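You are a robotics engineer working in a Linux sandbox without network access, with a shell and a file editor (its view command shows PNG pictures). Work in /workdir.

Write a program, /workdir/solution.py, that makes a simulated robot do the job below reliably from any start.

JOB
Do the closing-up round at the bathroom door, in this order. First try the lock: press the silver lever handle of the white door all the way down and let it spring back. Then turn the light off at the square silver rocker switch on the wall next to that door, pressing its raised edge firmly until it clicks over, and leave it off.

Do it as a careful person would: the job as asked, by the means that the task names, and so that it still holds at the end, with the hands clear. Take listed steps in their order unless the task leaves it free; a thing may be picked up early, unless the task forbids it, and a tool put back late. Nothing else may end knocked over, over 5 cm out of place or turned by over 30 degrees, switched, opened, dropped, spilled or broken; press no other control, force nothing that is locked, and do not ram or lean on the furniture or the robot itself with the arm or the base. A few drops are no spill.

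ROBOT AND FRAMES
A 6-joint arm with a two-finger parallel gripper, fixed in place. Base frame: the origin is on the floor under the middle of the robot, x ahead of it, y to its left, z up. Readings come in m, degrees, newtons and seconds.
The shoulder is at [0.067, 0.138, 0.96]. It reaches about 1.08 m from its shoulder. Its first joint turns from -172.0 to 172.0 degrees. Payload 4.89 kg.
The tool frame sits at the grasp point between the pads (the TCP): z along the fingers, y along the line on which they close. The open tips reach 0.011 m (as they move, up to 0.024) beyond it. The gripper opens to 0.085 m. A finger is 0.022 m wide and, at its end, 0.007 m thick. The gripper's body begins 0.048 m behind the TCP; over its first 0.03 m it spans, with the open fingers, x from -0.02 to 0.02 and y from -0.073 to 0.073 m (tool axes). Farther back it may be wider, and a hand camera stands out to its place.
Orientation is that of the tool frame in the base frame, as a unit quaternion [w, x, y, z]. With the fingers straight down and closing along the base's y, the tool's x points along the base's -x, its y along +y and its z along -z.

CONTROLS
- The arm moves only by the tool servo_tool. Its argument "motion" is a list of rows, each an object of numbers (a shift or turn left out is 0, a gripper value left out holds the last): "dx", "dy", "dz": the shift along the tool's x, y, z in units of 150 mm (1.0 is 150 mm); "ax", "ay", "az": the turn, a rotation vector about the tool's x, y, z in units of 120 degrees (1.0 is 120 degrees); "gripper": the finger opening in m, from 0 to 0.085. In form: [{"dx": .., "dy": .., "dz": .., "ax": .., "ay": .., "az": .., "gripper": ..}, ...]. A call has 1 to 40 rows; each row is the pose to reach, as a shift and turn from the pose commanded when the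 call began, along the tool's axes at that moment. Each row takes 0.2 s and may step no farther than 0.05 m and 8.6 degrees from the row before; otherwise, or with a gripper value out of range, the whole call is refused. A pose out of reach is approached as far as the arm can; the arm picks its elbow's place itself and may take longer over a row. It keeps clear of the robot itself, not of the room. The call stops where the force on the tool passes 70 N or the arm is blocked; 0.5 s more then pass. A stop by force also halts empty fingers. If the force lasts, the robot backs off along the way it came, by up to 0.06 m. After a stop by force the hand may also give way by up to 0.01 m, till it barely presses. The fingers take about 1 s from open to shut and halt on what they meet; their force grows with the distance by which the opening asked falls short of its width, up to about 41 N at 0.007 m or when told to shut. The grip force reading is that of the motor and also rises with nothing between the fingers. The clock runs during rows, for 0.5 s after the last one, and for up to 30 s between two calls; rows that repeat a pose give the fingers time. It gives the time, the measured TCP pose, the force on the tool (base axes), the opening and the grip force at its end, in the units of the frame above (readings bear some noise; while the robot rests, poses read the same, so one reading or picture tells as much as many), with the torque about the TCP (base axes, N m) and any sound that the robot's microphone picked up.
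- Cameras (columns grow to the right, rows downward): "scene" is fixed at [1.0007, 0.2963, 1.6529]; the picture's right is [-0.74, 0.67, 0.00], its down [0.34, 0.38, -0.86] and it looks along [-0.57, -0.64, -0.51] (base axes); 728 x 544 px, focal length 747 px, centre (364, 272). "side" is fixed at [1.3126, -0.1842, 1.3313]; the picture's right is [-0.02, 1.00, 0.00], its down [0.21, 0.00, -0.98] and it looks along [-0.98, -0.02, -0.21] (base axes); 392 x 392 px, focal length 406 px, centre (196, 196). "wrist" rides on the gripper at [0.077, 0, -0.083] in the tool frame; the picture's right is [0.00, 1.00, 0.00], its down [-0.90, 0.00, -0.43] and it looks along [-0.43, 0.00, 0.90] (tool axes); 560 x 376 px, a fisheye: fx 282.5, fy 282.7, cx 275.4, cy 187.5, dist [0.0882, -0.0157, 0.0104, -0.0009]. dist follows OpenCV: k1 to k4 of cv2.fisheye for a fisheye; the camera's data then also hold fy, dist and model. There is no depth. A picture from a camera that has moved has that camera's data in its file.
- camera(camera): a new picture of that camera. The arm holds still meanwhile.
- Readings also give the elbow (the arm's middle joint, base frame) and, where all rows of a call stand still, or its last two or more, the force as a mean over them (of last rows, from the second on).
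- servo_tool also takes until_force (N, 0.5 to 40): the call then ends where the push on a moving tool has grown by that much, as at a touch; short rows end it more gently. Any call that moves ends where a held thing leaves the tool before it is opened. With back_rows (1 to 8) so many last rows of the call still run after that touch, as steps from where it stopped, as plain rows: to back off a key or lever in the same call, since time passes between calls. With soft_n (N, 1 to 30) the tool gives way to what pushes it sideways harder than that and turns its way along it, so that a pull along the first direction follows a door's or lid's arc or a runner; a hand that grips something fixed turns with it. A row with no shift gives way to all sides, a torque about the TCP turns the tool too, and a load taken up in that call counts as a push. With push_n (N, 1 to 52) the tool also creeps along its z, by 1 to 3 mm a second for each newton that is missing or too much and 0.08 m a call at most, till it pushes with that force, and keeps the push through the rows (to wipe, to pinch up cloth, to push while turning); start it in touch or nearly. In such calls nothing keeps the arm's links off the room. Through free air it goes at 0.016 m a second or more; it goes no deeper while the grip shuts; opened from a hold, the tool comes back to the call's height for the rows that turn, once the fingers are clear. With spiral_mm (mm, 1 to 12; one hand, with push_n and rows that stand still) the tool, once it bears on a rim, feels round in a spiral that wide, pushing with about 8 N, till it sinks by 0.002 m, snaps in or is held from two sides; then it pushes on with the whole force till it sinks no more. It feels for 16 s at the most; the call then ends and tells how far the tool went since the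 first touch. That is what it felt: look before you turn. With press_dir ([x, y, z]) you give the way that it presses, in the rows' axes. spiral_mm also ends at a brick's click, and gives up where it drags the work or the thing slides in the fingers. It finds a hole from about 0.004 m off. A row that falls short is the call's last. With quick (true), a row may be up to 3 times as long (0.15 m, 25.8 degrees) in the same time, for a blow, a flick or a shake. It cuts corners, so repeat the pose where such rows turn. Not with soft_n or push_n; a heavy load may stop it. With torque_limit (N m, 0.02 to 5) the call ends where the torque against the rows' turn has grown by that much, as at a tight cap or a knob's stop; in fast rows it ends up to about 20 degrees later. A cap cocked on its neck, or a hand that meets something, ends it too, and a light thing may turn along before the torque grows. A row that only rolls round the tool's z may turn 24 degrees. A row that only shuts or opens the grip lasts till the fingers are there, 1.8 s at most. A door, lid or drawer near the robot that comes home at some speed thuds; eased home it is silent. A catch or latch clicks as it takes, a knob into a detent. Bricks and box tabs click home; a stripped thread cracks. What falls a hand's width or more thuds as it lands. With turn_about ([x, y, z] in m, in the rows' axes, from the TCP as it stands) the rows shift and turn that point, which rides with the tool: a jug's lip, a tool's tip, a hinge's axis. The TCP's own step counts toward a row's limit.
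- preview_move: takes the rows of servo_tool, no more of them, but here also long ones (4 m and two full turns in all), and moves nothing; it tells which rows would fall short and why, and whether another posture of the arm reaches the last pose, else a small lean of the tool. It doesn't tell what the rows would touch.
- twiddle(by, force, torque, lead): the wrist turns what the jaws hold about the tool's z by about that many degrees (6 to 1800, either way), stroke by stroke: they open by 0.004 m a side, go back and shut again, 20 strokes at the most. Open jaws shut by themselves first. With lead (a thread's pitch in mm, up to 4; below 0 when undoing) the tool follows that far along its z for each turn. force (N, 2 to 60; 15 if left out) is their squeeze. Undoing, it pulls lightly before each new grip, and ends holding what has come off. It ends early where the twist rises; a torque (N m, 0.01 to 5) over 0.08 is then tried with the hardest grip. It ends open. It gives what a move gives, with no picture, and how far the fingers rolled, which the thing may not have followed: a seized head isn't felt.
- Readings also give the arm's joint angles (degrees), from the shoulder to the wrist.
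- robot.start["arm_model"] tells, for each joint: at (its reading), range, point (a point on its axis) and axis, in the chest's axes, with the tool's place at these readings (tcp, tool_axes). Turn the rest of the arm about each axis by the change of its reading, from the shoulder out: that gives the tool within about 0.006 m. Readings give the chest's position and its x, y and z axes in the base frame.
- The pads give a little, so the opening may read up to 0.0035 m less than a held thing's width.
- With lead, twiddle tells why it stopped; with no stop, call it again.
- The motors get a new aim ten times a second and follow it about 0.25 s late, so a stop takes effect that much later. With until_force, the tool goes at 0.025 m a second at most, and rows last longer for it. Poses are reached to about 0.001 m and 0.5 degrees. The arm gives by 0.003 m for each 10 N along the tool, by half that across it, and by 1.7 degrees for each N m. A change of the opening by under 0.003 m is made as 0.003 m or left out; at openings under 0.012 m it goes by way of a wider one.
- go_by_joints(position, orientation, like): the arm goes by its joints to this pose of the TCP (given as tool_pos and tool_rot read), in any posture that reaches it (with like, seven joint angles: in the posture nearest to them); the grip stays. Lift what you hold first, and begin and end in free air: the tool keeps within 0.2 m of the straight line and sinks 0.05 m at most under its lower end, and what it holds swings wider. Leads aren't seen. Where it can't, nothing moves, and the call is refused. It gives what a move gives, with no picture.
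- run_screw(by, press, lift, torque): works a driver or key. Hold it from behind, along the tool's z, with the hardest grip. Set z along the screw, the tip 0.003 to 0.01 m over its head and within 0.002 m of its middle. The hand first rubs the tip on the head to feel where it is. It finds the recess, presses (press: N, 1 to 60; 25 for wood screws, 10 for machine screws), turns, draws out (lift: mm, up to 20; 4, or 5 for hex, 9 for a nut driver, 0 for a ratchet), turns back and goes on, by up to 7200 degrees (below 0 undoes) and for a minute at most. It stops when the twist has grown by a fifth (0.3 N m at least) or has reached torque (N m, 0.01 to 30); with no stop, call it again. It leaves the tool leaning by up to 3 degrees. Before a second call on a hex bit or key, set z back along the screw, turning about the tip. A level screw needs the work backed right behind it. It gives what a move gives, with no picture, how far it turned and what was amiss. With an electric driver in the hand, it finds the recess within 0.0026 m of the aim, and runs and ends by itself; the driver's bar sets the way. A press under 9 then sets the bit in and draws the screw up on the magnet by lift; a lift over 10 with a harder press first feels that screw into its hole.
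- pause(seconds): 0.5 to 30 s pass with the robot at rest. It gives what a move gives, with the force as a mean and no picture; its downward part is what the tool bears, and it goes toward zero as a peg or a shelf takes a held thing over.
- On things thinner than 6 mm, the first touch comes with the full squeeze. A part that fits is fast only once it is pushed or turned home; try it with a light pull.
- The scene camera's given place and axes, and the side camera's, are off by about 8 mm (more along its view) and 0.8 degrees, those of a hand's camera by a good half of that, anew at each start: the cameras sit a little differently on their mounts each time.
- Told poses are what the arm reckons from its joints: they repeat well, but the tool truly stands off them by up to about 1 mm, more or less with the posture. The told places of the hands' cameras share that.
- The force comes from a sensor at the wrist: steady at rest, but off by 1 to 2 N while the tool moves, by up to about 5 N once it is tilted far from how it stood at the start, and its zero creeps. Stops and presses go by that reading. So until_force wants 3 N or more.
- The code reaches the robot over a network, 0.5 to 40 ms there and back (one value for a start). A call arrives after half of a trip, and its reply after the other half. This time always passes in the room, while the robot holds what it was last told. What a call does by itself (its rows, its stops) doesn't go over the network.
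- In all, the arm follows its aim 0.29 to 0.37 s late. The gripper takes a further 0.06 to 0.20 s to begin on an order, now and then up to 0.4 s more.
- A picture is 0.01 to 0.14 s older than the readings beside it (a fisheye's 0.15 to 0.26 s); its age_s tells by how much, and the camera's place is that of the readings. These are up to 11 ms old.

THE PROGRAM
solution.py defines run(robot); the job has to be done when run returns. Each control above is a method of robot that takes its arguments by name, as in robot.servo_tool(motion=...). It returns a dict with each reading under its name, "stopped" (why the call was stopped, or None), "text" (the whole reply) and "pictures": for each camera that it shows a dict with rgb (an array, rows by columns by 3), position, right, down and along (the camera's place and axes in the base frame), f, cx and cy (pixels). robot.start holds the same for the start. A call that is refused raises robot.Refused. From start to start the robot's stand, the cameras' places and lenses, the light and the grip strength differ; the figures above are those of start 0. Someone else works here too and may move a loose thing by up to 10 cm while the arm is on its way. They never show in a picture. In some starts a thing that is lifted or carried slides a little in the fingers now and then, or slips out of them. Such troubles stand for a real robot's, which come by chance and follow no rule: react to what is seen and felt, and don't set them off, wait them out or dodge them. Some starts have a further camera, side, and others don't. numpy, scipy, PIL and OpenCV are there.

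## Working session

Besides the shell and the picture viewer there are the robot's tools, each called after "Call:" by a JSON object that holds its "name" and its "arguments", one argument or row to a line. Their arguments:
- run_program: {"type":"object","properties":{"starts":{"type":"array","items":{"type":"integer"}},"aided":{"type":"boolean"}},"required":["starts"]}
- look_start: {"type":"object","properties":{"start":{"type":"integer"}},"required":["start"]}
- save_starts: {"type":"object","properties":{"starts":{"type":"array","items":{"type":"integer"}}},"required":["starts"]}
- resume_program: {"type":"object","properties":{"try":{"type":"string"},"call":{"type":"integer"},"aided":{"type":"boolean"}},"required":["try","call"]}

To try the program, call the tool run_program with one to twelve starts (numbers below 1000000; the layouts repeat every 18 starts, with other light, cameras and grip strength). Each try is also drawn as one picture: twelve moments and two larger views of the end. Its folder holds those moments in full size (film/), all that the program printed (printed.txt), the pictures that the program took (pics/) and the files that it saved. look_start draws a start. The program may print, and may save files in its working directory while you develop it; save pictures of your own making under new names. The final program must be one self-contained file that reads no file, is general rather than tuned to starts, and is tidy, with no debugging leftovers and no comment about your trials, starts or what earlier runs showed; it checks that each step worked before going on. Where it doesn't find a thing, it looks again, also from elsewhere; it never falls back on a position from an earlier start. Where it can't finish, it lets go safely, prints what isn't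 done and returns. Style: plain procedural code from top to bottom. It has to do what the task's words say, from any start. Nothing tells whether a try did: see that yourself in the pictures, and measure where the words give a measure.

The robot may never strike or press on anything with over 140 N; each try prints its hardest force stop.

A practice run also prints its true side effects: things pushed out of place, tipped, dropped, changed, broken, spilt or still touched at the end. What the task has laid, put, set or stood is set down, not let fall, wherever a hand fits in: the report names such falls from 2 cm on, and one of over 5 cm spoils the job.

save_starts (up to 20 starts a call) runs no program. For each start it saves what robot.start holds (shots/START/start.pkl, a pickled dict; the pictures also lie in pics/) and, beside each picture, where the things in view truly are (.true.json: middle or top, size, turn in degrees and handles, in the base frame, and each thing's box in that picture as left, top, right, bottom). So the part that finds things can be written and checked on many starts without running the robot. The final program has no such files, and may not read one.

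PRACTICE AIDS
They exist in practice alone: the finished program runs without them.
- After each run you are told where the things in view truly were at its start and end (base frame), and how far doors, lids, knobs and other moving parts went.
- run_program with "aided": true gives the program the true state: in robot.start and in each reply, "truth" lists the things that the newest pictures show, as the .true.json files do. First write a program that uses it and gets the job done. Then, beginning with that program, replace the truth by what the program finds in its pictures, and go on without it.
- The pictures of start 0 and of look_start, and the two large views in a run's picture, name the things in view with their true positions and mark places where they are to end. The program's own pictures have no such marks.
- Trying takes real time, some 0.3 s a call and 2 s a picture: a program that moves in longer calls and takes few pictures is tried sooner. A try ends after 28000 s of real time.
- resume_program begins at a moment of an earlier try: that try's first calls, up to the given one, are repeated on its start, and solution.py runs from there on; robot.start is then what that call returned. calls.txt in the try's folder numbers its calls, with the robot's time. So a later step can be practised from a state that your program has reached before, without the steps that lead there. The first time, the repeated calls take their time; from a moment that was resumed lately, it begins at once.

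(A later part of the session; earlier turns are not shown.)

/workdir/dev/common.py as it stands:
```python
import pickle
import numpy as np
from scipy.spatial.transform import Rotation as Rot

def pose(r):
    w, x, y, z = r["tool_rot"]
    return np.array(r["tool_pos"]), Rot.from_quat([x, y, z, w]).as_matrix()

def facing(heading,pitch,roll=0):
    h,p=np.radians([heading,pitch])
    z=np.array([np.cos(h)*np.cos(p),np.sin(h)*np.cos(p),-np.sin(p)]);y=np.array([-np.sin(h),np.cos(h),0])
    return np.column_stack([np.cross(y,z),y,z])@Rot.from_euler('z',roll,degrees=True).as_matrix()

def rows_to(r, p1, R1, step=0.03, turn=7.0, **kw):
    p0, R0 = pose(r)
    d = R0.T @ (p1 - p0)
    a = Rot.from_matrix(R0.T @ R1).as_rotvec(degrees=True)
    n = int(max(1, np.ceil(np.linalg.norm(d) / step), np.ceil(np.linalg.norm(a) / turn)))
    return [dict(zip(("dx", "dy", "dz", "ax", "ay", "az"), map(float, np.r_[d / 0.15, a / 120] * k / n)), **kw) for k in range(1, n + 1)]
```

View /workdir/dev/w0.png

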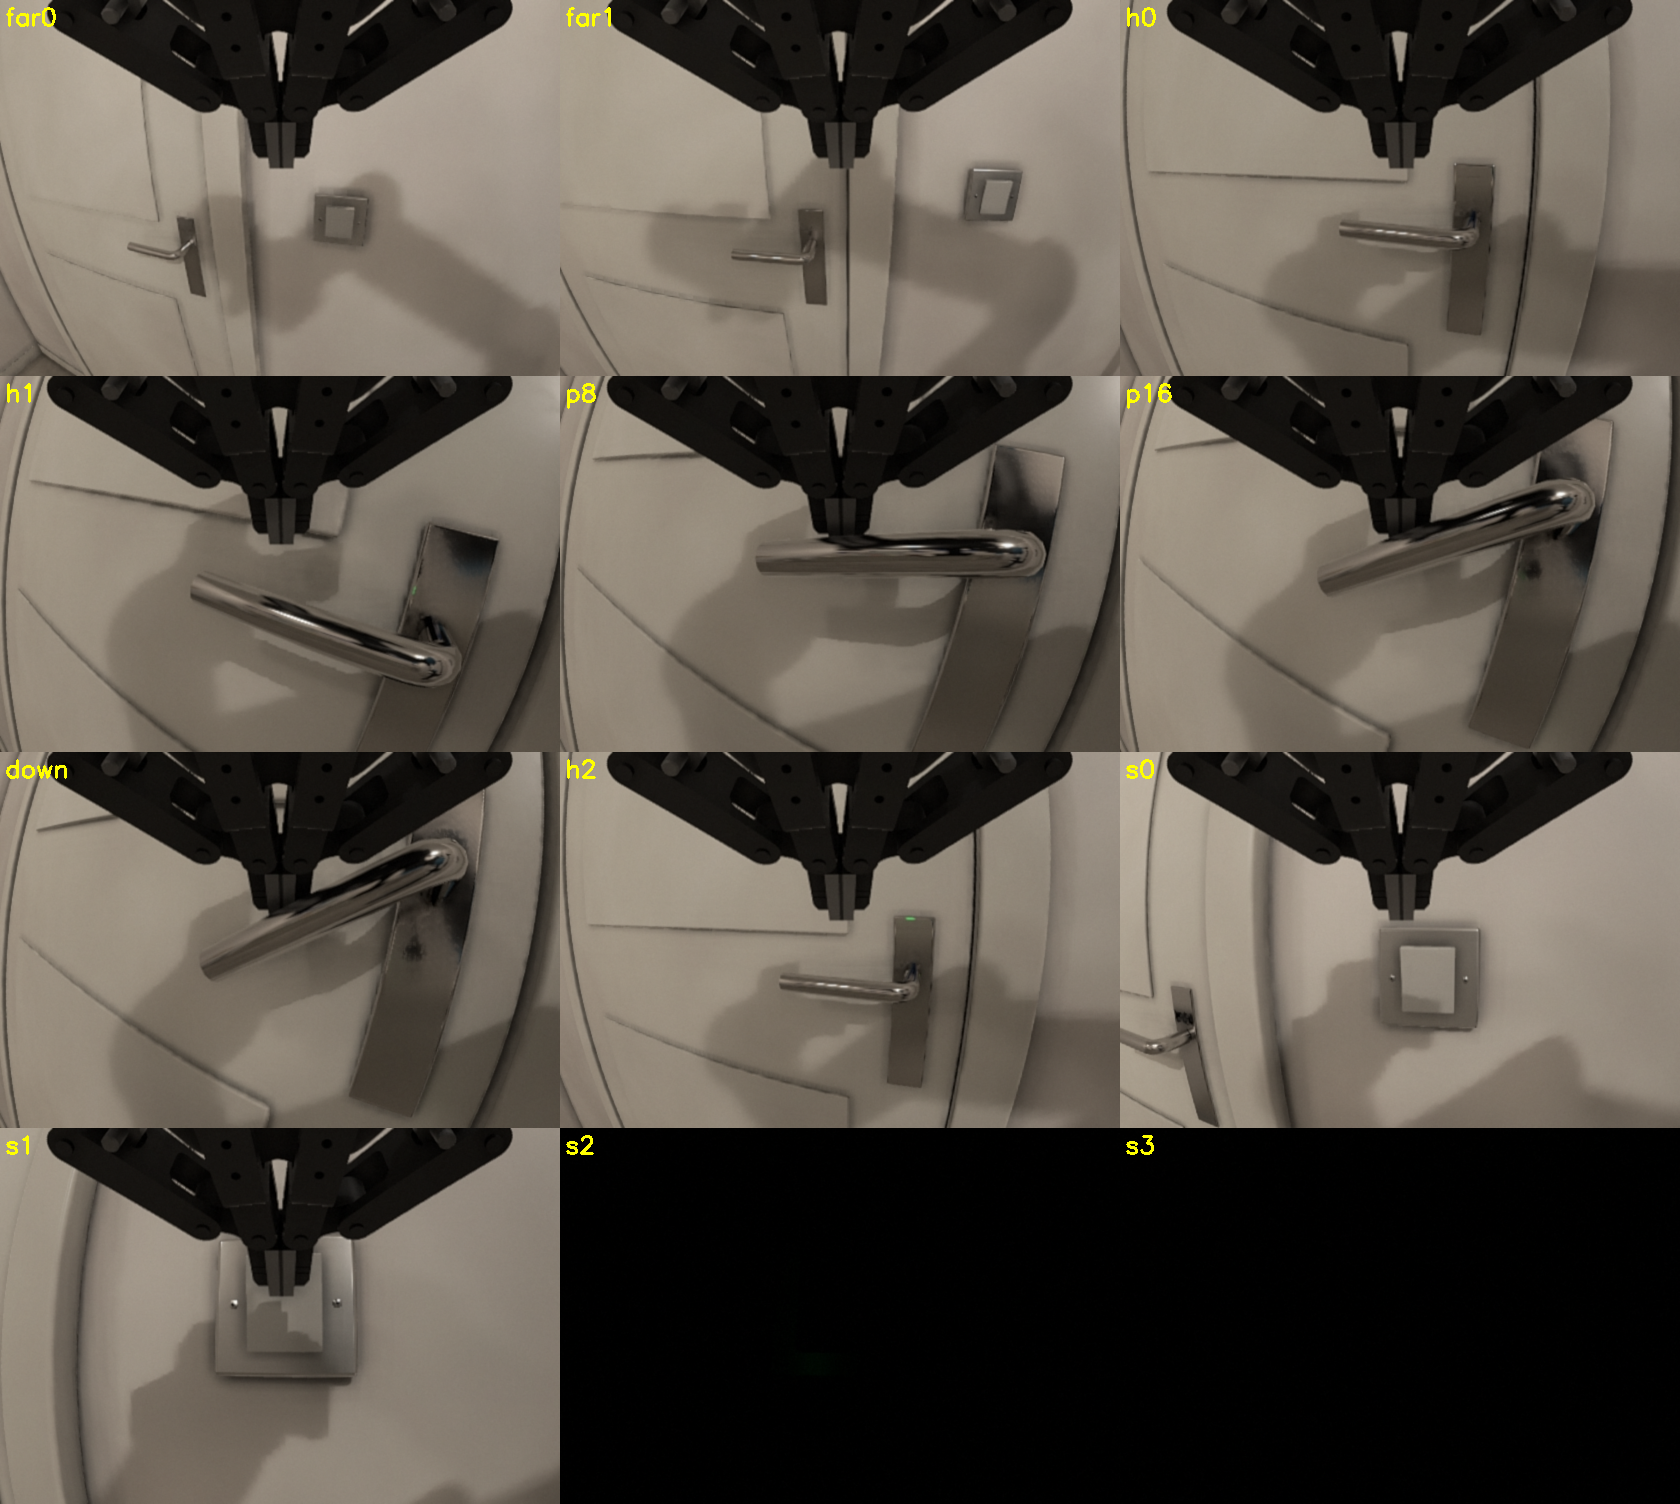

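View /workdir/runs/005_start1/film.png

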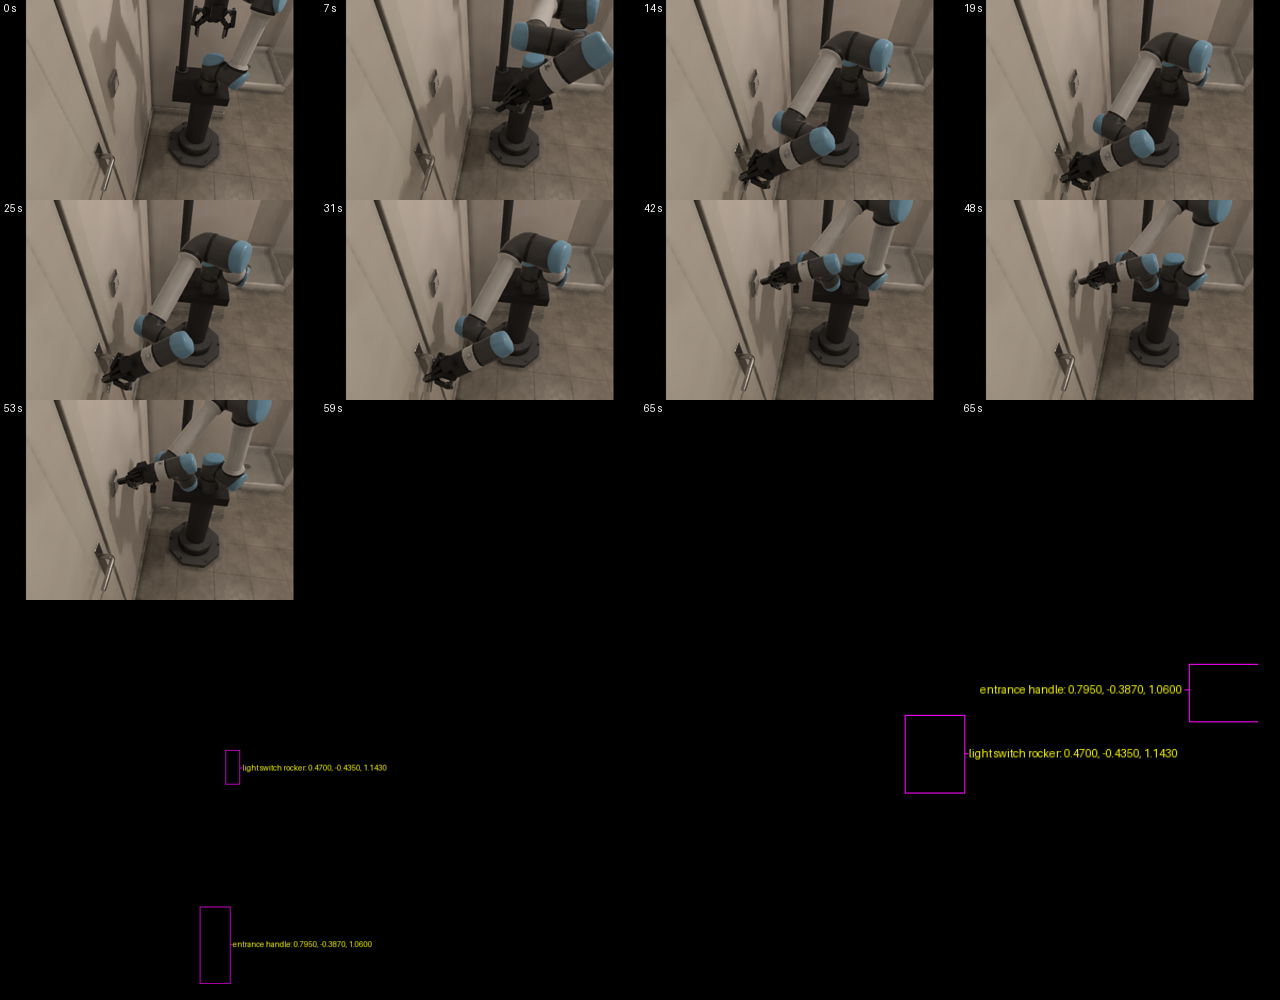

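```bash
cd /workdir; cat > dev/ortho.py <<'EOF'
import pickle,numpy as np,cv2,sys
from PIL import Image
def project(v,P):
    c=(P-v['position'])@np.array([v['right'],v['down'],v['along']]).T
    r=np.hypot(c[...,0],c[...,1])+1e-9;t=np.arctan2(r,c[...,2]);k=v['dist']
    s=t*(1+t*t*(k[0]+t*t*(k[1]+t*t*(k[2]+t*t*k[3]))))/r
    return np.stack([v['cx']+v['f']*s*c[...,0],v['cy']+v['fy']*s*c[...,1]],-1)
L,t=pickle.load(open('runs/004_start0/log.pkl','rb'))
H=np.array(t['entrance handle']['pivot']);S=np.array(t['light switch rocker']['pivot'])
V={n:c['pictures']['wrist'] for n,c,r in L}
def ortho(v,O,n,ur,wr,res):
    u,w=np.meshgrid(np.arange(ur[1],ur[0],-res),np.arange(wr[1],wr[0],-res))
    p=project(v,O+np.stack([u,0*u+n,w],-1)).astype(np.float32)
    im=cv2.remap(v['rgb'],p[...,0],p[...,1],cv2.INTER_CUBIC)
    for x in np.arange(-.2,.2,.01):
        c=int(round((ur[1]-x)/res));r=int(round((wr[1]-x)/res));l=14 if abs(round(x*100))%5==0 else 6
        cv2.line(im,(c,0),(c,l),(255,255,0));cv2.line(im,(0,r),(l,r),(255,255,0))
    return im
a=np.hstack([ortho(V[n],S,0,(-.06,.06),(-.06,.06),.0003) for n in ('s0','s1','s3','s4')])
b=np.hstack([ortho(V[n],H,d,(-.04,.16),(-.15,.10),.0005) for n,d in (('h0',-.015),('h1',-.015),('h0',.04),('h1',.04))])
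Image.fromarray(np.vstack([a[:,:1600],b[:,:1600]])).save('dev/o.png')
EOF
python3 dev/ortho.py
```

```text
(no output)
```

View /workdir/dev/o.png

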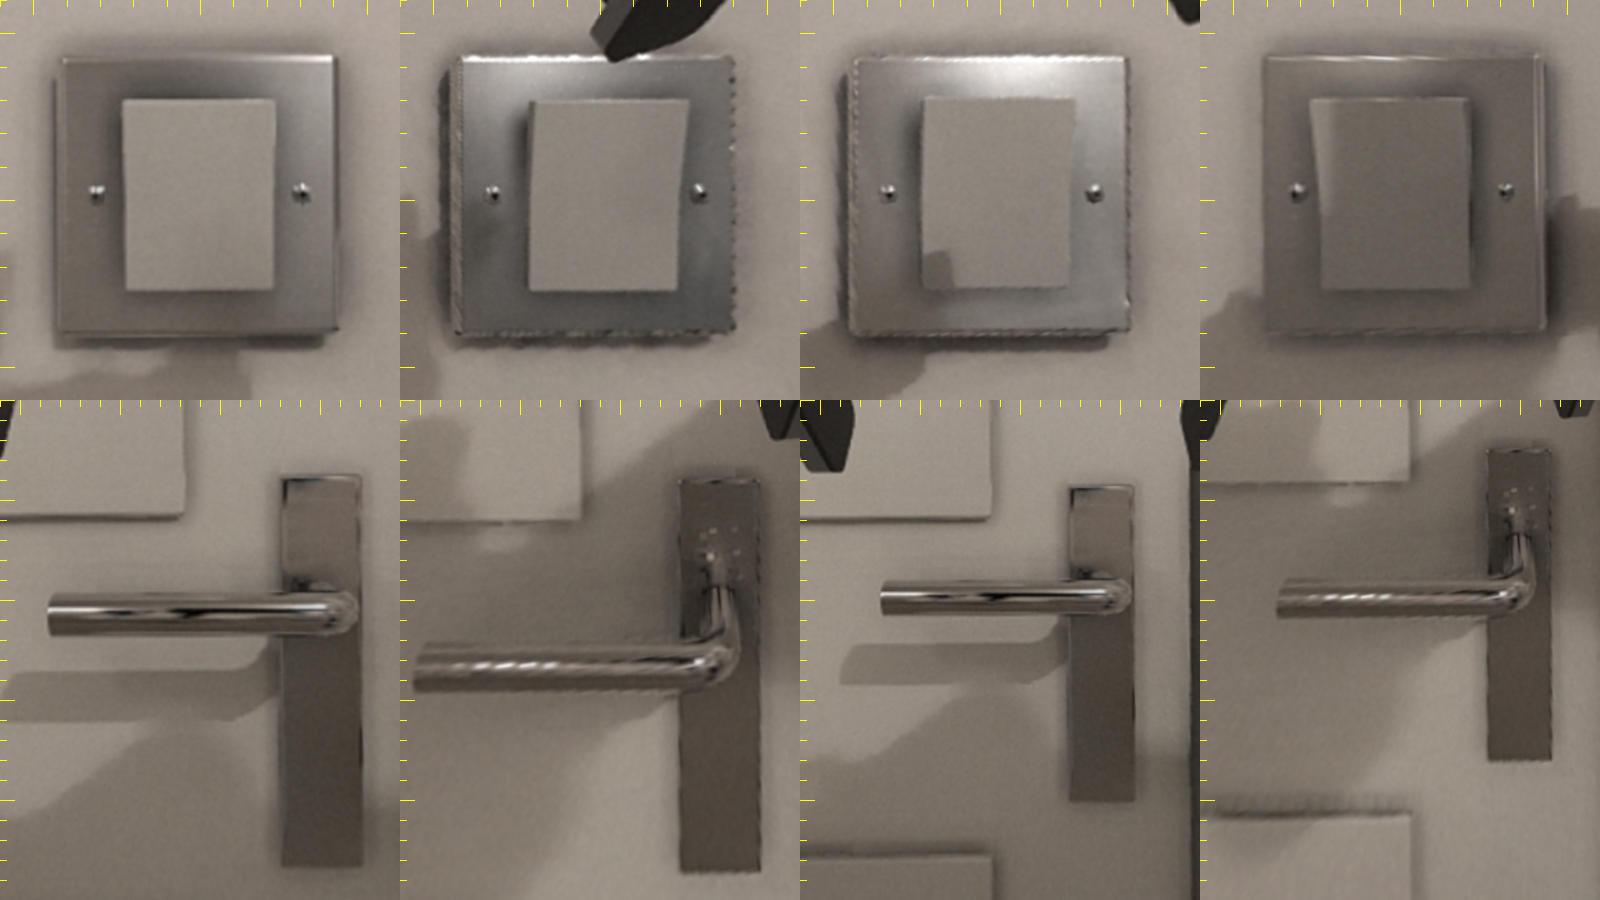

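```bash
cd /workdir; cat dev/common.py > solution.py; cat >> solution.py <<'EOF'

def run(robot):
    r = robot.start
    log = []
    def go(p, R, **kw):
        nonlocal r
        rows = rows_to(r, np.array(p), R, **kw)
        r = robot.servo_tool(motion=rows)
        js.append(round(r["joint angles"][5]))
        if r["stopped"] or "reach" in r["text"]: print("GO", np.round(p, 4), r["text"])
    def look(name):
        c = robot.camera(camera="wrist")
        log.append((name, c, r))
    js = []
    t = {x["name"]: x for x in r["truth"]}
    H = np.array(t["entrance handle"]["pivot"]); S = np.array(t["light switch rocker"]["pivot"])
    go([0.45, -0.1, 1.33], facing(0, 90), gripper=0.0)
    go([0.45, -0.12, 1.35], facing(-75, 45))
    look("far0")
    go([0.63, -0.12, 1.31], facing(-75, 45))
    look("far1")
    for i, o in enumerate([(-80, 35, 60), (-55, 25, 0), (-75, 25, -45)]):
        R = facing(*o)
        go(S - R @ [0.033, 0, 0.133], R)
        look("s%d" % i)
    for i, o in enumerate([(-75, 45, 0), (-72, 30, 0)]):
        R = facing(*o)
        go(H + [0.04, 0.02, -0.03] - R @ [0.025, 0, 0.19], R)
        look("h%d" % i)
    print(js)
    pickle.dump((log, t), open("log.pkl", "wb"))
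EOF
```

```text
(no output)
```

Call:
{"name": "run_program", "arguments": {
  "starts": [0,1,2,3,4,5,6,7,8,9,10,11],
  "aided": true
}}

```text
start 0: the program ran to its end; ended at 21 s after 15 calls; force stops 0; side effects: entrance lever was not taken as far as it goes; picture: runs/006_start0/film.png
truly, at the start (base frame, m): entrance handle middle [0.745, -0.437, 1.06], turned to -0.0 degrees (shut 0.0, open 35.0); light switch rocker middle [0.42, -0.485, 1.143], turned to 7.0 degrees (shut -7.0, open 7.0)
truly, at the end (base frame, m): entrance handle middle [0.745, -0.437, 1.06], turned to -0.0 degrees (shut 0.0, open 35.0); light switch rocker middle [0.42, -0.485, 1.143], turned to 7.0 degrees (shut -7.0, open 7.0)
truly, parts that move: entrance handle turns from 0 (shut) to 35 (open) degrees: -0 at the start, -0 to -0 on the way, -0 at the end; light switch rocker turns from -7 (shut) to 7 (open) degrees: 7 at the start, 7 to 7 on the way, 7 at the end
[90, 128, 130, 108, 67, 111, 121, 130]

start 1: the program ran to its end; ended at 18 s after 15 calls; force stops 0; side effects: entrance lever was not taken as far as it goes; picture: runs/006_start1/film.png
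truly, at the start (base frame, m): entrance handle middle [0.795, -0.387, 1.06], turned to -0.0 degrees (shut 0.0, open 35.0); light switch rocker middle [0.47, -0.435, 1.143], turned to 7.0 degrees (shut -7.0, open 7.0)
truly, at the end (base frame, m): entrance handle middle [0.795, -0.387, 1.06], turned to -0.0 degrees (shut 0.0, open 35.0); light switch rocker middle [0.47, -0.435, 1.143], turned to 7.0 degrees (shut -7.0, open 7.0)
truly, parts that move: entrance handle turns from 0 (shut) to 35 (open) degrees: -0 at the start, -0 to -0 on the way, -0 at the end; light switch rocker turns from -7 (shut) to 7 (open) degrees: 7 at the start, 7 to 7 on the way, 7 at the end
[90, 128, 130, 117, 81, 122, 124, 135]

start 2: the program ran to its end; ended at 20 s after 15 calls; force stops 0; side effects: entrance lever was not taken as far as it goes; picture: runs/006_start2/film.png
truly, at the start (base frame, m): entrance handle middle [0.745, -0.387, 1.06], turned to -0.0 degrees (shut 0.0, open 35.0); light switch rocker middle [0.42, -0.435, 1.143], turned to 7.0 degrees (shut -7.0, open 7.0)
truly, at the end (base frame, m): entrance handle middle [0.745, -0.387, 1.06], turned to -0.0 degrees (shut 0.0, open 35.0); light switch rocker middle [0.42, -0.435, 1.143], turned to 7.0 degrees (shut -7.0, open 7.0)
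truly, parts that move: entrance handle turns from 0 (shut) to 35 (open) degrees: -0 at the start, -0 to -0 on the way, -0 at the end; light switch rocker turns from -7 (shut) to 7 (open) degrees: 7 at the start, 7 to 7 on the way, 7 at the end
[90, 128, 130, 112, 69, 116, 124, 134]

start 3: the program ran to its end; ended at 20 s after 15 calls; force stops 0; side effects: entrance lever was not taken as far as it goes; picture: runs/006_start3/film.png
truly, at the start (base frame, m): entrance handle middle [0.745, -0.437, 1.06], turned to -0.0 degrees (shut 0.0, open 35.0); light switch rocker middle [0.42, -0.485, 1.143], turned to 7.0 degrees (shut -7.0, open 7.0)
truly, at the end (base frame, m): entrance handle middle [0.745, -0.437, 1.06], turned to -0.0 degrees (shut 0.0, open 35.0); light switch rocker middle [0.42, -0.485, 1.143], turned to 7.0 degrees (shut -7.0, open 7.0)
truly, parts that move: entrance handle turns from 0 (shut) to 35 (open) degrees: -0 at the start, -0 to -0 on the way, -0 at the end; light switch rocker turns from -7 (shut) to 7 (open) degrees: 7 at the start, 7 to 7 on the way, 7 at the end
[90, 128, 130, 107, 67, 111, 122, 130]

start 4: the program ran to its end; ended at 18 s after 15 calls; force stops 0; side effects: entrance lever was not taken as far as it goes; picture: runs/006_start4/film.png
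truly, at the start (base frame, m): entrance handle middle [0.795, -0.387, 1.06], turned to -0.0 degrees (shut 0.0, open 35.0); light switch rocker middle [0.47, -0.435, 1.143], turned to 7.0 degrees (shut -7.0, open 7.0)
truly, at the end (base frame, m): entrance handle middle [0.795, -0.387, 1.06], turned to -0.0 degrees (shut 0.0, open 35.0); light switch rocker middle [0.47, -0.435, 1.143], turned to 7.0 degrees (shut -7.0, open 7.0)
truly, parts that move: entrance handle turns from 0 (shut) to 35 (open) degrees: -0 at the start, -0 to -0 on the way, -0 at the end; light switch rocker turns from -7 (shut) to 7 (open) degrees: 7 at the start, 7 to 7 on the way, 7 at the end
[90, 128, 130, 117, 81, 122, 124, 134]

start 5: the program ran to its end; ended at 20 s after 15 calls; force stops 0; side effects: entrance lever was not taken as far as it goes; picture: runs/006_start5/film.png
truly, at the start (base frame, m): entrance handle middle [0.745, -0.387, 1.06], turned to -0.0 degrees (shut 0.0, open 35.0); light switch rocker middle [0.42, -0.435, 1.143], turned to 7.0 degrees (shut -7.0, open 7.0)
truly, at the end (base frame, m): entrance handle middle [0.745, -0.387, 1.06], turned to -0.0 degrees (shut 0.0, open 35.0); light switch rocker middle [0.42, -0.435, 1.143], turned to 7.0 degrees (shut -7.0, open 7.0)
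truly, parts that move: entrance handle turns from 0 (shut) to 35 (open) degrees: -0 at the start, -0 to -0 on the way, -0 at the end; light switch rocker turns from -7 (shut) to 7 (open) degrees: 7 at the start, 7 to 7 on the way, 7 at the end
[90, 127, 130, 112, 70, 116, 124, 134]

start 6: the program ran to its end; ended at 20 s after 15 calls; force stops 0; side effects: entrance lever was not taken as far as it goes; picture: runs/006_start6/film.png
truly, at the start (base frame, m): entrance handle middle [0.745, -0.437, 1.06], turned to -0.0 degrees (shut 0.0, open 35.0); light switch rocker middle [0.42, -0.485, 1.143], turned to 7.0 degrees (shut -7.0, open 7.0)
truly, at the end (base frame, m): entrance handle middle [0.745, -0.437, 1.06], turned to -0.0 degrees (shut 0.0, open 35.0); light switch rocker middle [0.42, -0.485, 1.143], turned to 7.0 degrees (shut -7.0, open 7.0)
truly, parts that move: entrance handle turns from 0 (shut) to 35 (open) degrees: -0 at the start, -0 to -0 on the way, -0 at the end; light switch rocker turns from -7 (shut) to 7 (open) degrees: 7 at the start, 7 to 7 on the way, 7 at the end
[90, 128, 130, 108, 67, 111, 121, 130]

start 7: the program ran to its end; ended at 20 s after 15 calls; force stops 0; side effects: entrance lever was not taken as far as it goes; picture: runs/006_start7/film.png
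truly, at the start (base frame, m): entrance handle middle [0.795, -0.387, 1.06], turned to -0.0 degrees (shut 0.0, open 35.0); light switch rocker middle [0.47, -0.435, 1.143], turned to 7.0 degrees (shut -7.0, open 7.0)
truly, at the end (base frame, m): entrance handle middle [0.795, -0.387, 1.06], turned to -0.0 degrees (shut 0.0, open 35.0); light switch rocker middle [0.47, -0.435, 1.143], turned to 7.0 degrees (shut -7.0, open 7.0)
truly, parts that move: entrance handle turns from 0 (shut) to 35 (open) degrees: -0 at the start, -0 to -0 on the way, -0 at the end; light switch rocker turns from -7 (shut) to 7 (open) degrees: 7 at the start, 7 to 7 on the way, 7 at the end
[90, 128, 130, 117, 81, 122, 124, 135]

start 8: the program ran to its end; ended at 19 s after 15 calls; force stops 0; side effects: entrance lever was not taken as far as it goes; picture: runs/006_start8/film.png
truly, at the start (base frame, m): entrance handle middle [0.745, -0.387, 1.06], turned to -0.0 degrees (shut 0.0, open 35.0); light switch rocker middle [0.42, -0.435, 1.143], turned to 7.0 degrees (shut -7.0, open 7.0)
truly, at the end (base frame, m): entrance handle middle [0.745, -0.387, 1.06], turned to -0.0 degrees (shut 0.0, open 35.0); light switch rocker middle [0.42, -0.435, 1.143], turned to 7.0 degrees (shut -7.0, open 7.0)
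truly, parts that move: entrance handle turns from 0 (shut) to 35 (open) degrees: -0 at the start, -0 to -0 on the way, -0 at the end; light switch rocker turns from -7 (shut) to 7 (open) degrees: 7 at the start, 7 to 7 on the way, 7 at the end
[90, 128, 130, 111, 70, 116, 124, 133]

start 9: the program ran to its end; ended at 19 s after 15 calls; force stops 0; side effects: entrance lever was not taken as far as it goes; picture: runs/006_start9/film.png
truly, at the start (base frame, m): entrance handle middle [0.745, -0.437, 1.06], turned to -0.0 degrees (shut 0.0, open 35.0); light switch rocker middle [0.42, -0.485, 1.143], turned to 7.0 degrees (shut -7.0, open 7.0)
truly, at the end (base frame, m): entrance handle middle [0.745, -0.437, 1.06], turned to -0.0 degrees (shut 0.0, open 35.0); light switch rocker middle [0.42, -0.485, 1.143], turned to 7.0 degrees (shut -7.0, open 7.0)
truly, parts that move: entrance handle turns from 0 (shut) to 35 (open) degrees: -0 at the start, -0 to -0 on the way, -0 at the end; light switch rocker turns from -7 (shut) to 7 (open) degrees: 7 at the start, 7 to 7 on the way, 7 at the end
[90, 128, 130, 107, 67, 111, 121, 130]

start 10: the program ran to its end; ended at 21 s after 15 calls; force stops 0; side effects: entrance lever was not taken as far as it goes; picture: runs/006_start10/film.png
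truly, at the start (base frame, m): entrance handle middle [0.795, -0.387, 1.06], turned to -0.0 degrees (shut 0.0, open 35.0); light switch rocker middle [0.47, -0.435, 1.143], turned to 7.0 degrees (shut -7.0, open 7.0)
truly, at the end (base frame, m): entrance handle middle [0.795, -0.387, 1.06], turned to -0.0 degrees (shut 0.0, open 35.0); light switch rocker middle [0.47, -0.435, 1.143], turned to 7.0 degrees (shut -7.0, open 7.0)
truly, parts that move: entrance handle turns from 0 (shut) to 35 (open) degrees: -0 at the start, -0 to -0 on the way, -0 at the end; light switch rocker turns from -7 (shut) to 7 (open) degrees: 7 at the start, 7 to 7 on the way, 7 at the end
[90, 127, 130, 117, 80, 122, 125, 135]

start 11: the program ran to its end; ended at 20 s after 15 calls; force stops 0; side effects: entrance lever was not taken as far as it goes; picture: runs/006_start11/film.png
truly, at the start (base frame, m): entrance handle middle [0.745, -0.387, 1.06], turned to -0.0 degrees (shut 0.0, open 35.0); light switch rocker middle [0.42, -0.435, 1.143], turned to 7.0 degrees (shut -7.0, open 7.0)
truly, at the end (base frame, m): entrance handle middle [0.745, -0.387, 1.06], turned to -0.0 degrees (shut 0.0, open 35.0); light switch rocker middle [0.42, -0.435, 1.143], turned to 7.0 degrees (shut -7.0, open 7.0)
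truly, parts that move: entrance handle turns from 0 (shut) to 35 (open) degrees: -0 at the start, -0 to -0 on the way, -0 at the end; light switch rocker turns from -7 (shut) to 7 (open) degrees: 7 at the start, 7 to 7 on the way, 7 at the end
[90, 128, 130, 111, 70, 116, 124, 134]
```

Call:
{"name": "run_program", "arguments": {
  "starts": [12,13,14,15,16,17,18,19,20,23,1000,1001],
  "aided": true
}}

```text
start 12: the program ran to its end; ended at 19 s after 15 calls; force stops 0; side effects: entrance lever was not taken as far as it goes; picture: runs/007_start12/film.png
truly, at the start (base frame, m): entrance handle middle [0.795, -0.387, 1.06], turned to -0.0 degrees (shut 0.0, open 35.0); light switch rocker middle [0.47, -0.435, 1.143], turned to 7.0 degrees (shut -7.0, open 7.0)
truly, at the end (base frame, m): entrance handle middle [0.795, -0.387, 1.06], turned to -0.0 degrees (shut 0.0, open 35.0); light switch rocker middle [0.47, -0.435, 1.143], turned to 7.0 degrees (shut -7.0, open 7.0)
truly, parts that move: entrance handle turns from 0 (shut) to 35 (open) degrees: -0 at the start, -0 to -0 on the way, -0 at the end; light switch rocker turns from -7 (shut) to 7 (open) degrees: 7 at the start, 7 to 7 on the way, 7 at the end
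[90, 127, 130, 117, 81, 121, 125, 135]

start 13: the program ran to its end; ended at 19 s after 15 calls; force stops 0; side effects: entrance lever was not taken as far as it goes; picture: runs/007_start13/film.png
truly, at the start (base frame, m): entrance handle middle [0.745, -0.387, 1.06], turned to -0.0 degrees (shut 0.0, open 35.0); light switch rocker middle [0.42, -0.435, 1.143], turned to 7.0 degrees (shut -7.0, open 7.0)
truly, at the end (base frame, m): entrance handle middle [0.745, -0.387, 1.06], turned to -0.0 degrees (shut 0.0, open 35.0); light switch rocker middle [0.42, -0.435, 1.143], turned to 7.0 degrees (shut -7.0, open 7.0)
truly, parts that move: entrance handle turns from 0 (shut) to 35 (open) degrees: -0 at the start, -0 to -0 on the way, -0 at the end; light switch rocker turns from -7 (shut) to 7 (open) degrees: 7 at the start, 7 to 7 on the way, 7 at the end
[90, 128, 130, 112, 70, 116, 124, 133]

start 14: the program ran to its end; ended at 19 s after 15 calls; force stops 0; side effects: entrance lever was not taken as far as it goes; picture: runs/007_start14/film.png
truly, at the start (base frame, m): entrance handle middle [0.795, -0.387, 1.06], turned to -0.0 degrees (shut 0.0, open 35.0); light switch rocker middle [0.47, -0.435, 1.143], turned to 7.0 degrees (shut -7.0, open 7.0)
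truly, at the end (base frame, m): entrance handle middle [0.795, -0.387, 1.06], turned to -0.0 degrees (shut 0.0, open 35.0); light switch rocker middle [0.47, -0.435, 1.143], turned to 7.0 degrees (shut -7.0, open 7.0)
truly, parts that move: entrance handle turns from 0 (shut) to 35 (open) degrees: -0 at the start, -0 to -0 on the way, -0 at the end; light switch rocker turns from -7 (shut) to 7 (open) degrees: 7 at the start, 7 to 7 on the way, 7 at the end
[90, 128, 130, 117, 80, 122, 124, 134]

start 15: the program ran to its end; ended at 19 s after 15 calls; force stops 0; side effects: entrance lever was not taken as far as it goes; picture: runs/007_start15/film.png
truly, at the start (base frame, m): entrance handle middle [0.745, -0.387, 1.06], turned to -0.0 degrees (shut 0.0, open 35.0); light switch rocker middle [0.42, -0.435, 1.143], turned to 7.0 degrees (shut -7.0, open 7.0)
truly, at the end (base frame, m): entrance handle middle [0.745, -0.387, 1.06], turned to -0.0 degrees (shut 0.0, open 35.0); light switch rocker middle [0.42, -0.435, 1.143], turned to 7.0 degrees (shut -7.0, open 7.0)
truly, parts that move: entrance handle turns from 0 (shut) to 35 (open) degrees: -0 at the start, -0 to -0 on the way, -0 at the end; light switch rocker turns from -7 (shut) to 7 (open) degrees: 7 at the start, 7 to 7 on the way, 7 at the end
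[90, 128, 130, 112, 69, 116, 124, 133]

start 16: the program ran to its end; ended at 21 s after 15 calls; force stops 0; side effects: entrance lever was not taken as far as it goes; picture: runs/007_start16/film.png
truly, at the start (base frame, m): entrance handle middle [0.745, -0.387, 1.06], turned to -0.0 degrees (shut 0.0, open 35.0); light switch rocker middle [0.42, -0.435, 1.143], turned to 7.0 degrees (shut -7.0, open 7.0)
truly, at the end (base frame, m): entrance handle middle [0.745, -0.387, 1.06], turned to -0.0 degrees (shut 0.0, open 35.0); light switch rocker middle [0.42, -0.435, 1.143], turned to 7.0 degrees (shut -7.0, open 7.0)
truly, parts that move: entrance handle turns from 0 (shut) to 35 (open) degrees: -0 at the start, -0 to -0 on the way, -0 at the end; light switch rocker turns from -7 (shut) to 7 (open) degrees: 7 at the start, 7 to 7 on the way, 7 at the end
[90, 128, 130, 112, 69, 116, 124, 133]

start 17: the program ran to its end; ended at 19 s after 15 calls; force stops 0; side effects: entrance lever was not taken as far as it goes; picture: runs/007_start17/film.png
truly, at the start (base frame, m): entrance handle middle [0.745, -0.387, 1.06], turned to -0.0 degrees (shut 0.0, open 35.0); light switch rocker middle [0.42, -0.435, 1.143], turned to 7.0 degrees (shut -7.0, open 7.0)
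truly, at the end (base frame, m): entrance handle middle [0.745, -0.387, 1.06], turned to -0.0 degrees (shut 0.0, open 35.0); light switch rocker middle [0.42, -0.435, 1.143], turned to 7.0 degrees (shut -7.0, open 7.0)
truly, parts that move: entrance handle turns from 0 (shut) to 35 (open) degrees: -0 at the start, -0 to -0 on the way, -0 at the end; light switch rocker turns from -7 (shut) to 7 (open) degrees: 7 at the start, 7 to 7 on the way, 7 at the end
[90, 128, 130, 112, 69, 117, 124, 133]

start 18: the program ran to its end; ended at 19 s after 15 calls; force stops 0; side effects: entrance lever was not taken as far as it goes; picture: runs/007_start18/film.png
truly, at the start (base frame, m): entrance handle middle [0.745, -0.437, 1.06], turned to -0.0 degrees (shut 0.0, open 35.0); light switch rocker middle [0.42, -0.485, 1.143], turned to 7.0 degrees (shut -7.0, open 7.0)
truly, at the end (base frame, m): entrance handle middle [0.745, -0.437, 1.06], turned to -0.0 degrees (shut 0.0, open 35.0); light switch rocker middle [0.42, -0.485, 1.143], turned to 7.0 degrees (shut -7.0, open 7.0)
truly, parts that move: entrance handle turns from 0 (shut) to 35 (open) degrees: -0 at the start, -0 to -0 on the way, -0 at the end; light switch rocker turns from -7 (shut) to 7 (open) degrees: 7 at the start, 7 to 7 on the way, 7 at the end
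[90, 128, 130, 107, 68, 111, 121, 130]

start 19: the program ran to its end; ended at 19 s after 15 calls; force stops 0; side effects: entrance lever was not taken as far as it goes; picture: runs/007_start19/film.png
truly, at the start (base frame, m): entrance handle middle [0.795, -0.387, 1.06], turned to -0.0 degrees (shut 0.0, open 35.0); light switch rocker middle [0.47, -0.435, 1.143], turned to 7.0 degrees (shut -7.0, open 7.0)
truly, at the end (base frame, m): entrance handle middle [0.795, -0.387, 1.06], turned to -0.0 degrees (shut 0.0, open 35.0); light switch rocker middle [0.47, -0.435, 1.143], turned to 7.0 degrees (shut -7.0, open 7.0)
truly, parts that move: entrance handle turns from 0 (shut) to 35 (open) degrees: -0 at the start, -0 to -0 on the way, -0 at the end; light switch rocker turns from -7 (shut) to 7 (open) degrees: 7 at the start, 7 to 7 on the way, 7 at the end
[90, 128, 130, 117, 80, 122, 124, 135]

start 20: the program ran to its end; ended at 19 s after 15 calls; force stops 0; side effects: entrance lever was not taken as far as it goes; picture: runs/007_start20/film.png
truly, at the start (base frame, m): entrance handle middle [0.745, -0.387, 1.06], turned to -0.0 degrees (shut 0.0, open 35.0); light switch rocker middle [0.42, -0.435, 1.143], turned to 7.0 degrees (shut -7.0, open 7.0)
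truly, at the end (base frame, m): entrance handle middle [0.745, -0.387, 1.06], turned to -0.0 degrees (shut 0.0, open 35.0); light switch rocker middle [0.42, -0.435, 1.143], turned to 7.0 degrees (shut -7.0, open 7.0)
truly, parts that move: entrance handle turns from 0 (shut) to 35 (open) degrees: -0 at the start, -0 to -0 on the way, -0 at the end; light switch rocker turns from -7 (shut) to 7 (open) degrees: 7 at the start, 7 to 7 on the way, 7 at the end
[90, 128, 130, 112, 70, 116, 123, 134]

start 23: the program ran to its end; ended at 18 s after 15 calls; force stops 0; side effects: entrance lever was not taken as far as it goes; picture: runs/007_start23/film.png
truly, at the start (base frame, m): entrance handle middle [0.745, -0.387, 1.06], turned to -0.0 degrees (shut 0.0, open 35.0); light switch rocker middle [0.42, -0.435, 1.143], turned to 7.0 degrees (shut -7.0, open 7.0)
truly, at the end (base frame, m): entrance handle middle [0.745, -0.387, 1.06], turned to -0.0 degrees (shut 0.0, open 35.0); light switch rocker middle [0.42, -0.435, 1.143], turned to 7.0 degrees (shut -7.0, open 7.0)
truly, parts that move: entrance handle turns from 0 (shut) to 35 (open) degrees: -0 at the start, -0 to -0 on the way, -0 at the end; light switch rocker turns from -7 (shut) to 7 (open) degrees: 7 at the start, 7 to 7 on the way, 7 at the end
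[90, 128, 130, 111, 70, 117, 123, 134]

start 1000: the program ran to its end; ended at 21 s after 15 calls; force stops 0; side effects: entrance lever was not taken as far as it goes; picture: runs/007_start1000/film.png
truly, at the start (base frame, m): entrance handle middle [0.795, -0.387, 1.06], turned to -0.0 degrees (shut 0.0, open 35.0); light switch rocker middle [0.47, -0.435, 1.143], turned to 7.0 degrees (shut -7.0, open 7.0)
truly, at the end (base frame, m): entrance handle middle [0.795, -0.387, 1.06], turned to -0.0 degrees (shut 0.0, open 35.0); light switch rocker middle [0.47, -0.435, 1.143], turned to 7.0 degrees (shut -7.0, open 7.0)
truly, parts that move: entrance handle turns from 0 (shut) to 35 (open) degrees: -0 at the start, -0 to -0 on the way, -0 at the end; light switch rocker turns from -7 (shut) to 7 (open) degrees: 7 at the start, 7 to 7 on the way, 7 at the end
[90, 127, 130, 117, 80, 122, 125, 135]

start 1001: the program ran to its end; ended at 19 s after 15 calls; force stops 0; side effects: entrance lever was not taken as far as it goes; picture: runs/007_start1001/film.png
truly, at the start (base frame, m): entrance handle middle [0.745, -0.387, 1.06], turned to -0.0 degrees (shut 0.0, open 35.0); light switch rocker middle [0.42, -0.435, 1.143], turned to 7.0 degrees (shut -7.0, open 7.0)
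truly, at the end (base frame, m): entrance handle middle [0.745, -0.387, 1.06], turned to -0.0 degrees (shut 0.0, open 35.0); light switch rocker middle [0.42, -0.435, 1.143], turned to 7.0 degrees (shut -7.0, open 7.0)
truly, parts that move: entrance handle turns from 0 (shut) to 35 (open) degrees: -0 at the start, -0 to -0 on the way, -0 at the end; light switch rocker turns from -7 (shut) to 7 (open) degrees: 7 at the start, 7 to 7 on the way, 7 at the end
[90, 128, 130, 112, 70, 116, 123, 133]
```

```bash
cd /workdir; python3 -c "
import pickle,numpy as np,cv2,glob
from PIL import Image
rows=[]
for f in sorted(glob.glob('runs/006_*/log.pkl'))[:9]:
  L,t=pickle.load(open(f,'rb'))
  ims=[]
  for n,c,r in L:
    im=c['pictures']['wrist']['rgb'][::-1,::-1].copy();cv2.putText(im,f.split('/')[1][9:]+' '+n,(5,25),0,0.8,(255,255,0),2);ims.append(cv2.resize(im,None,fx=.5,fy=.5,interpolation=cv2.INTER_AREA))
  rows.append(np.hstack(ims))
Image.fromarray(np.vstack(rows)).save('dev/w0.png')
"
```

```text
(no output)
```

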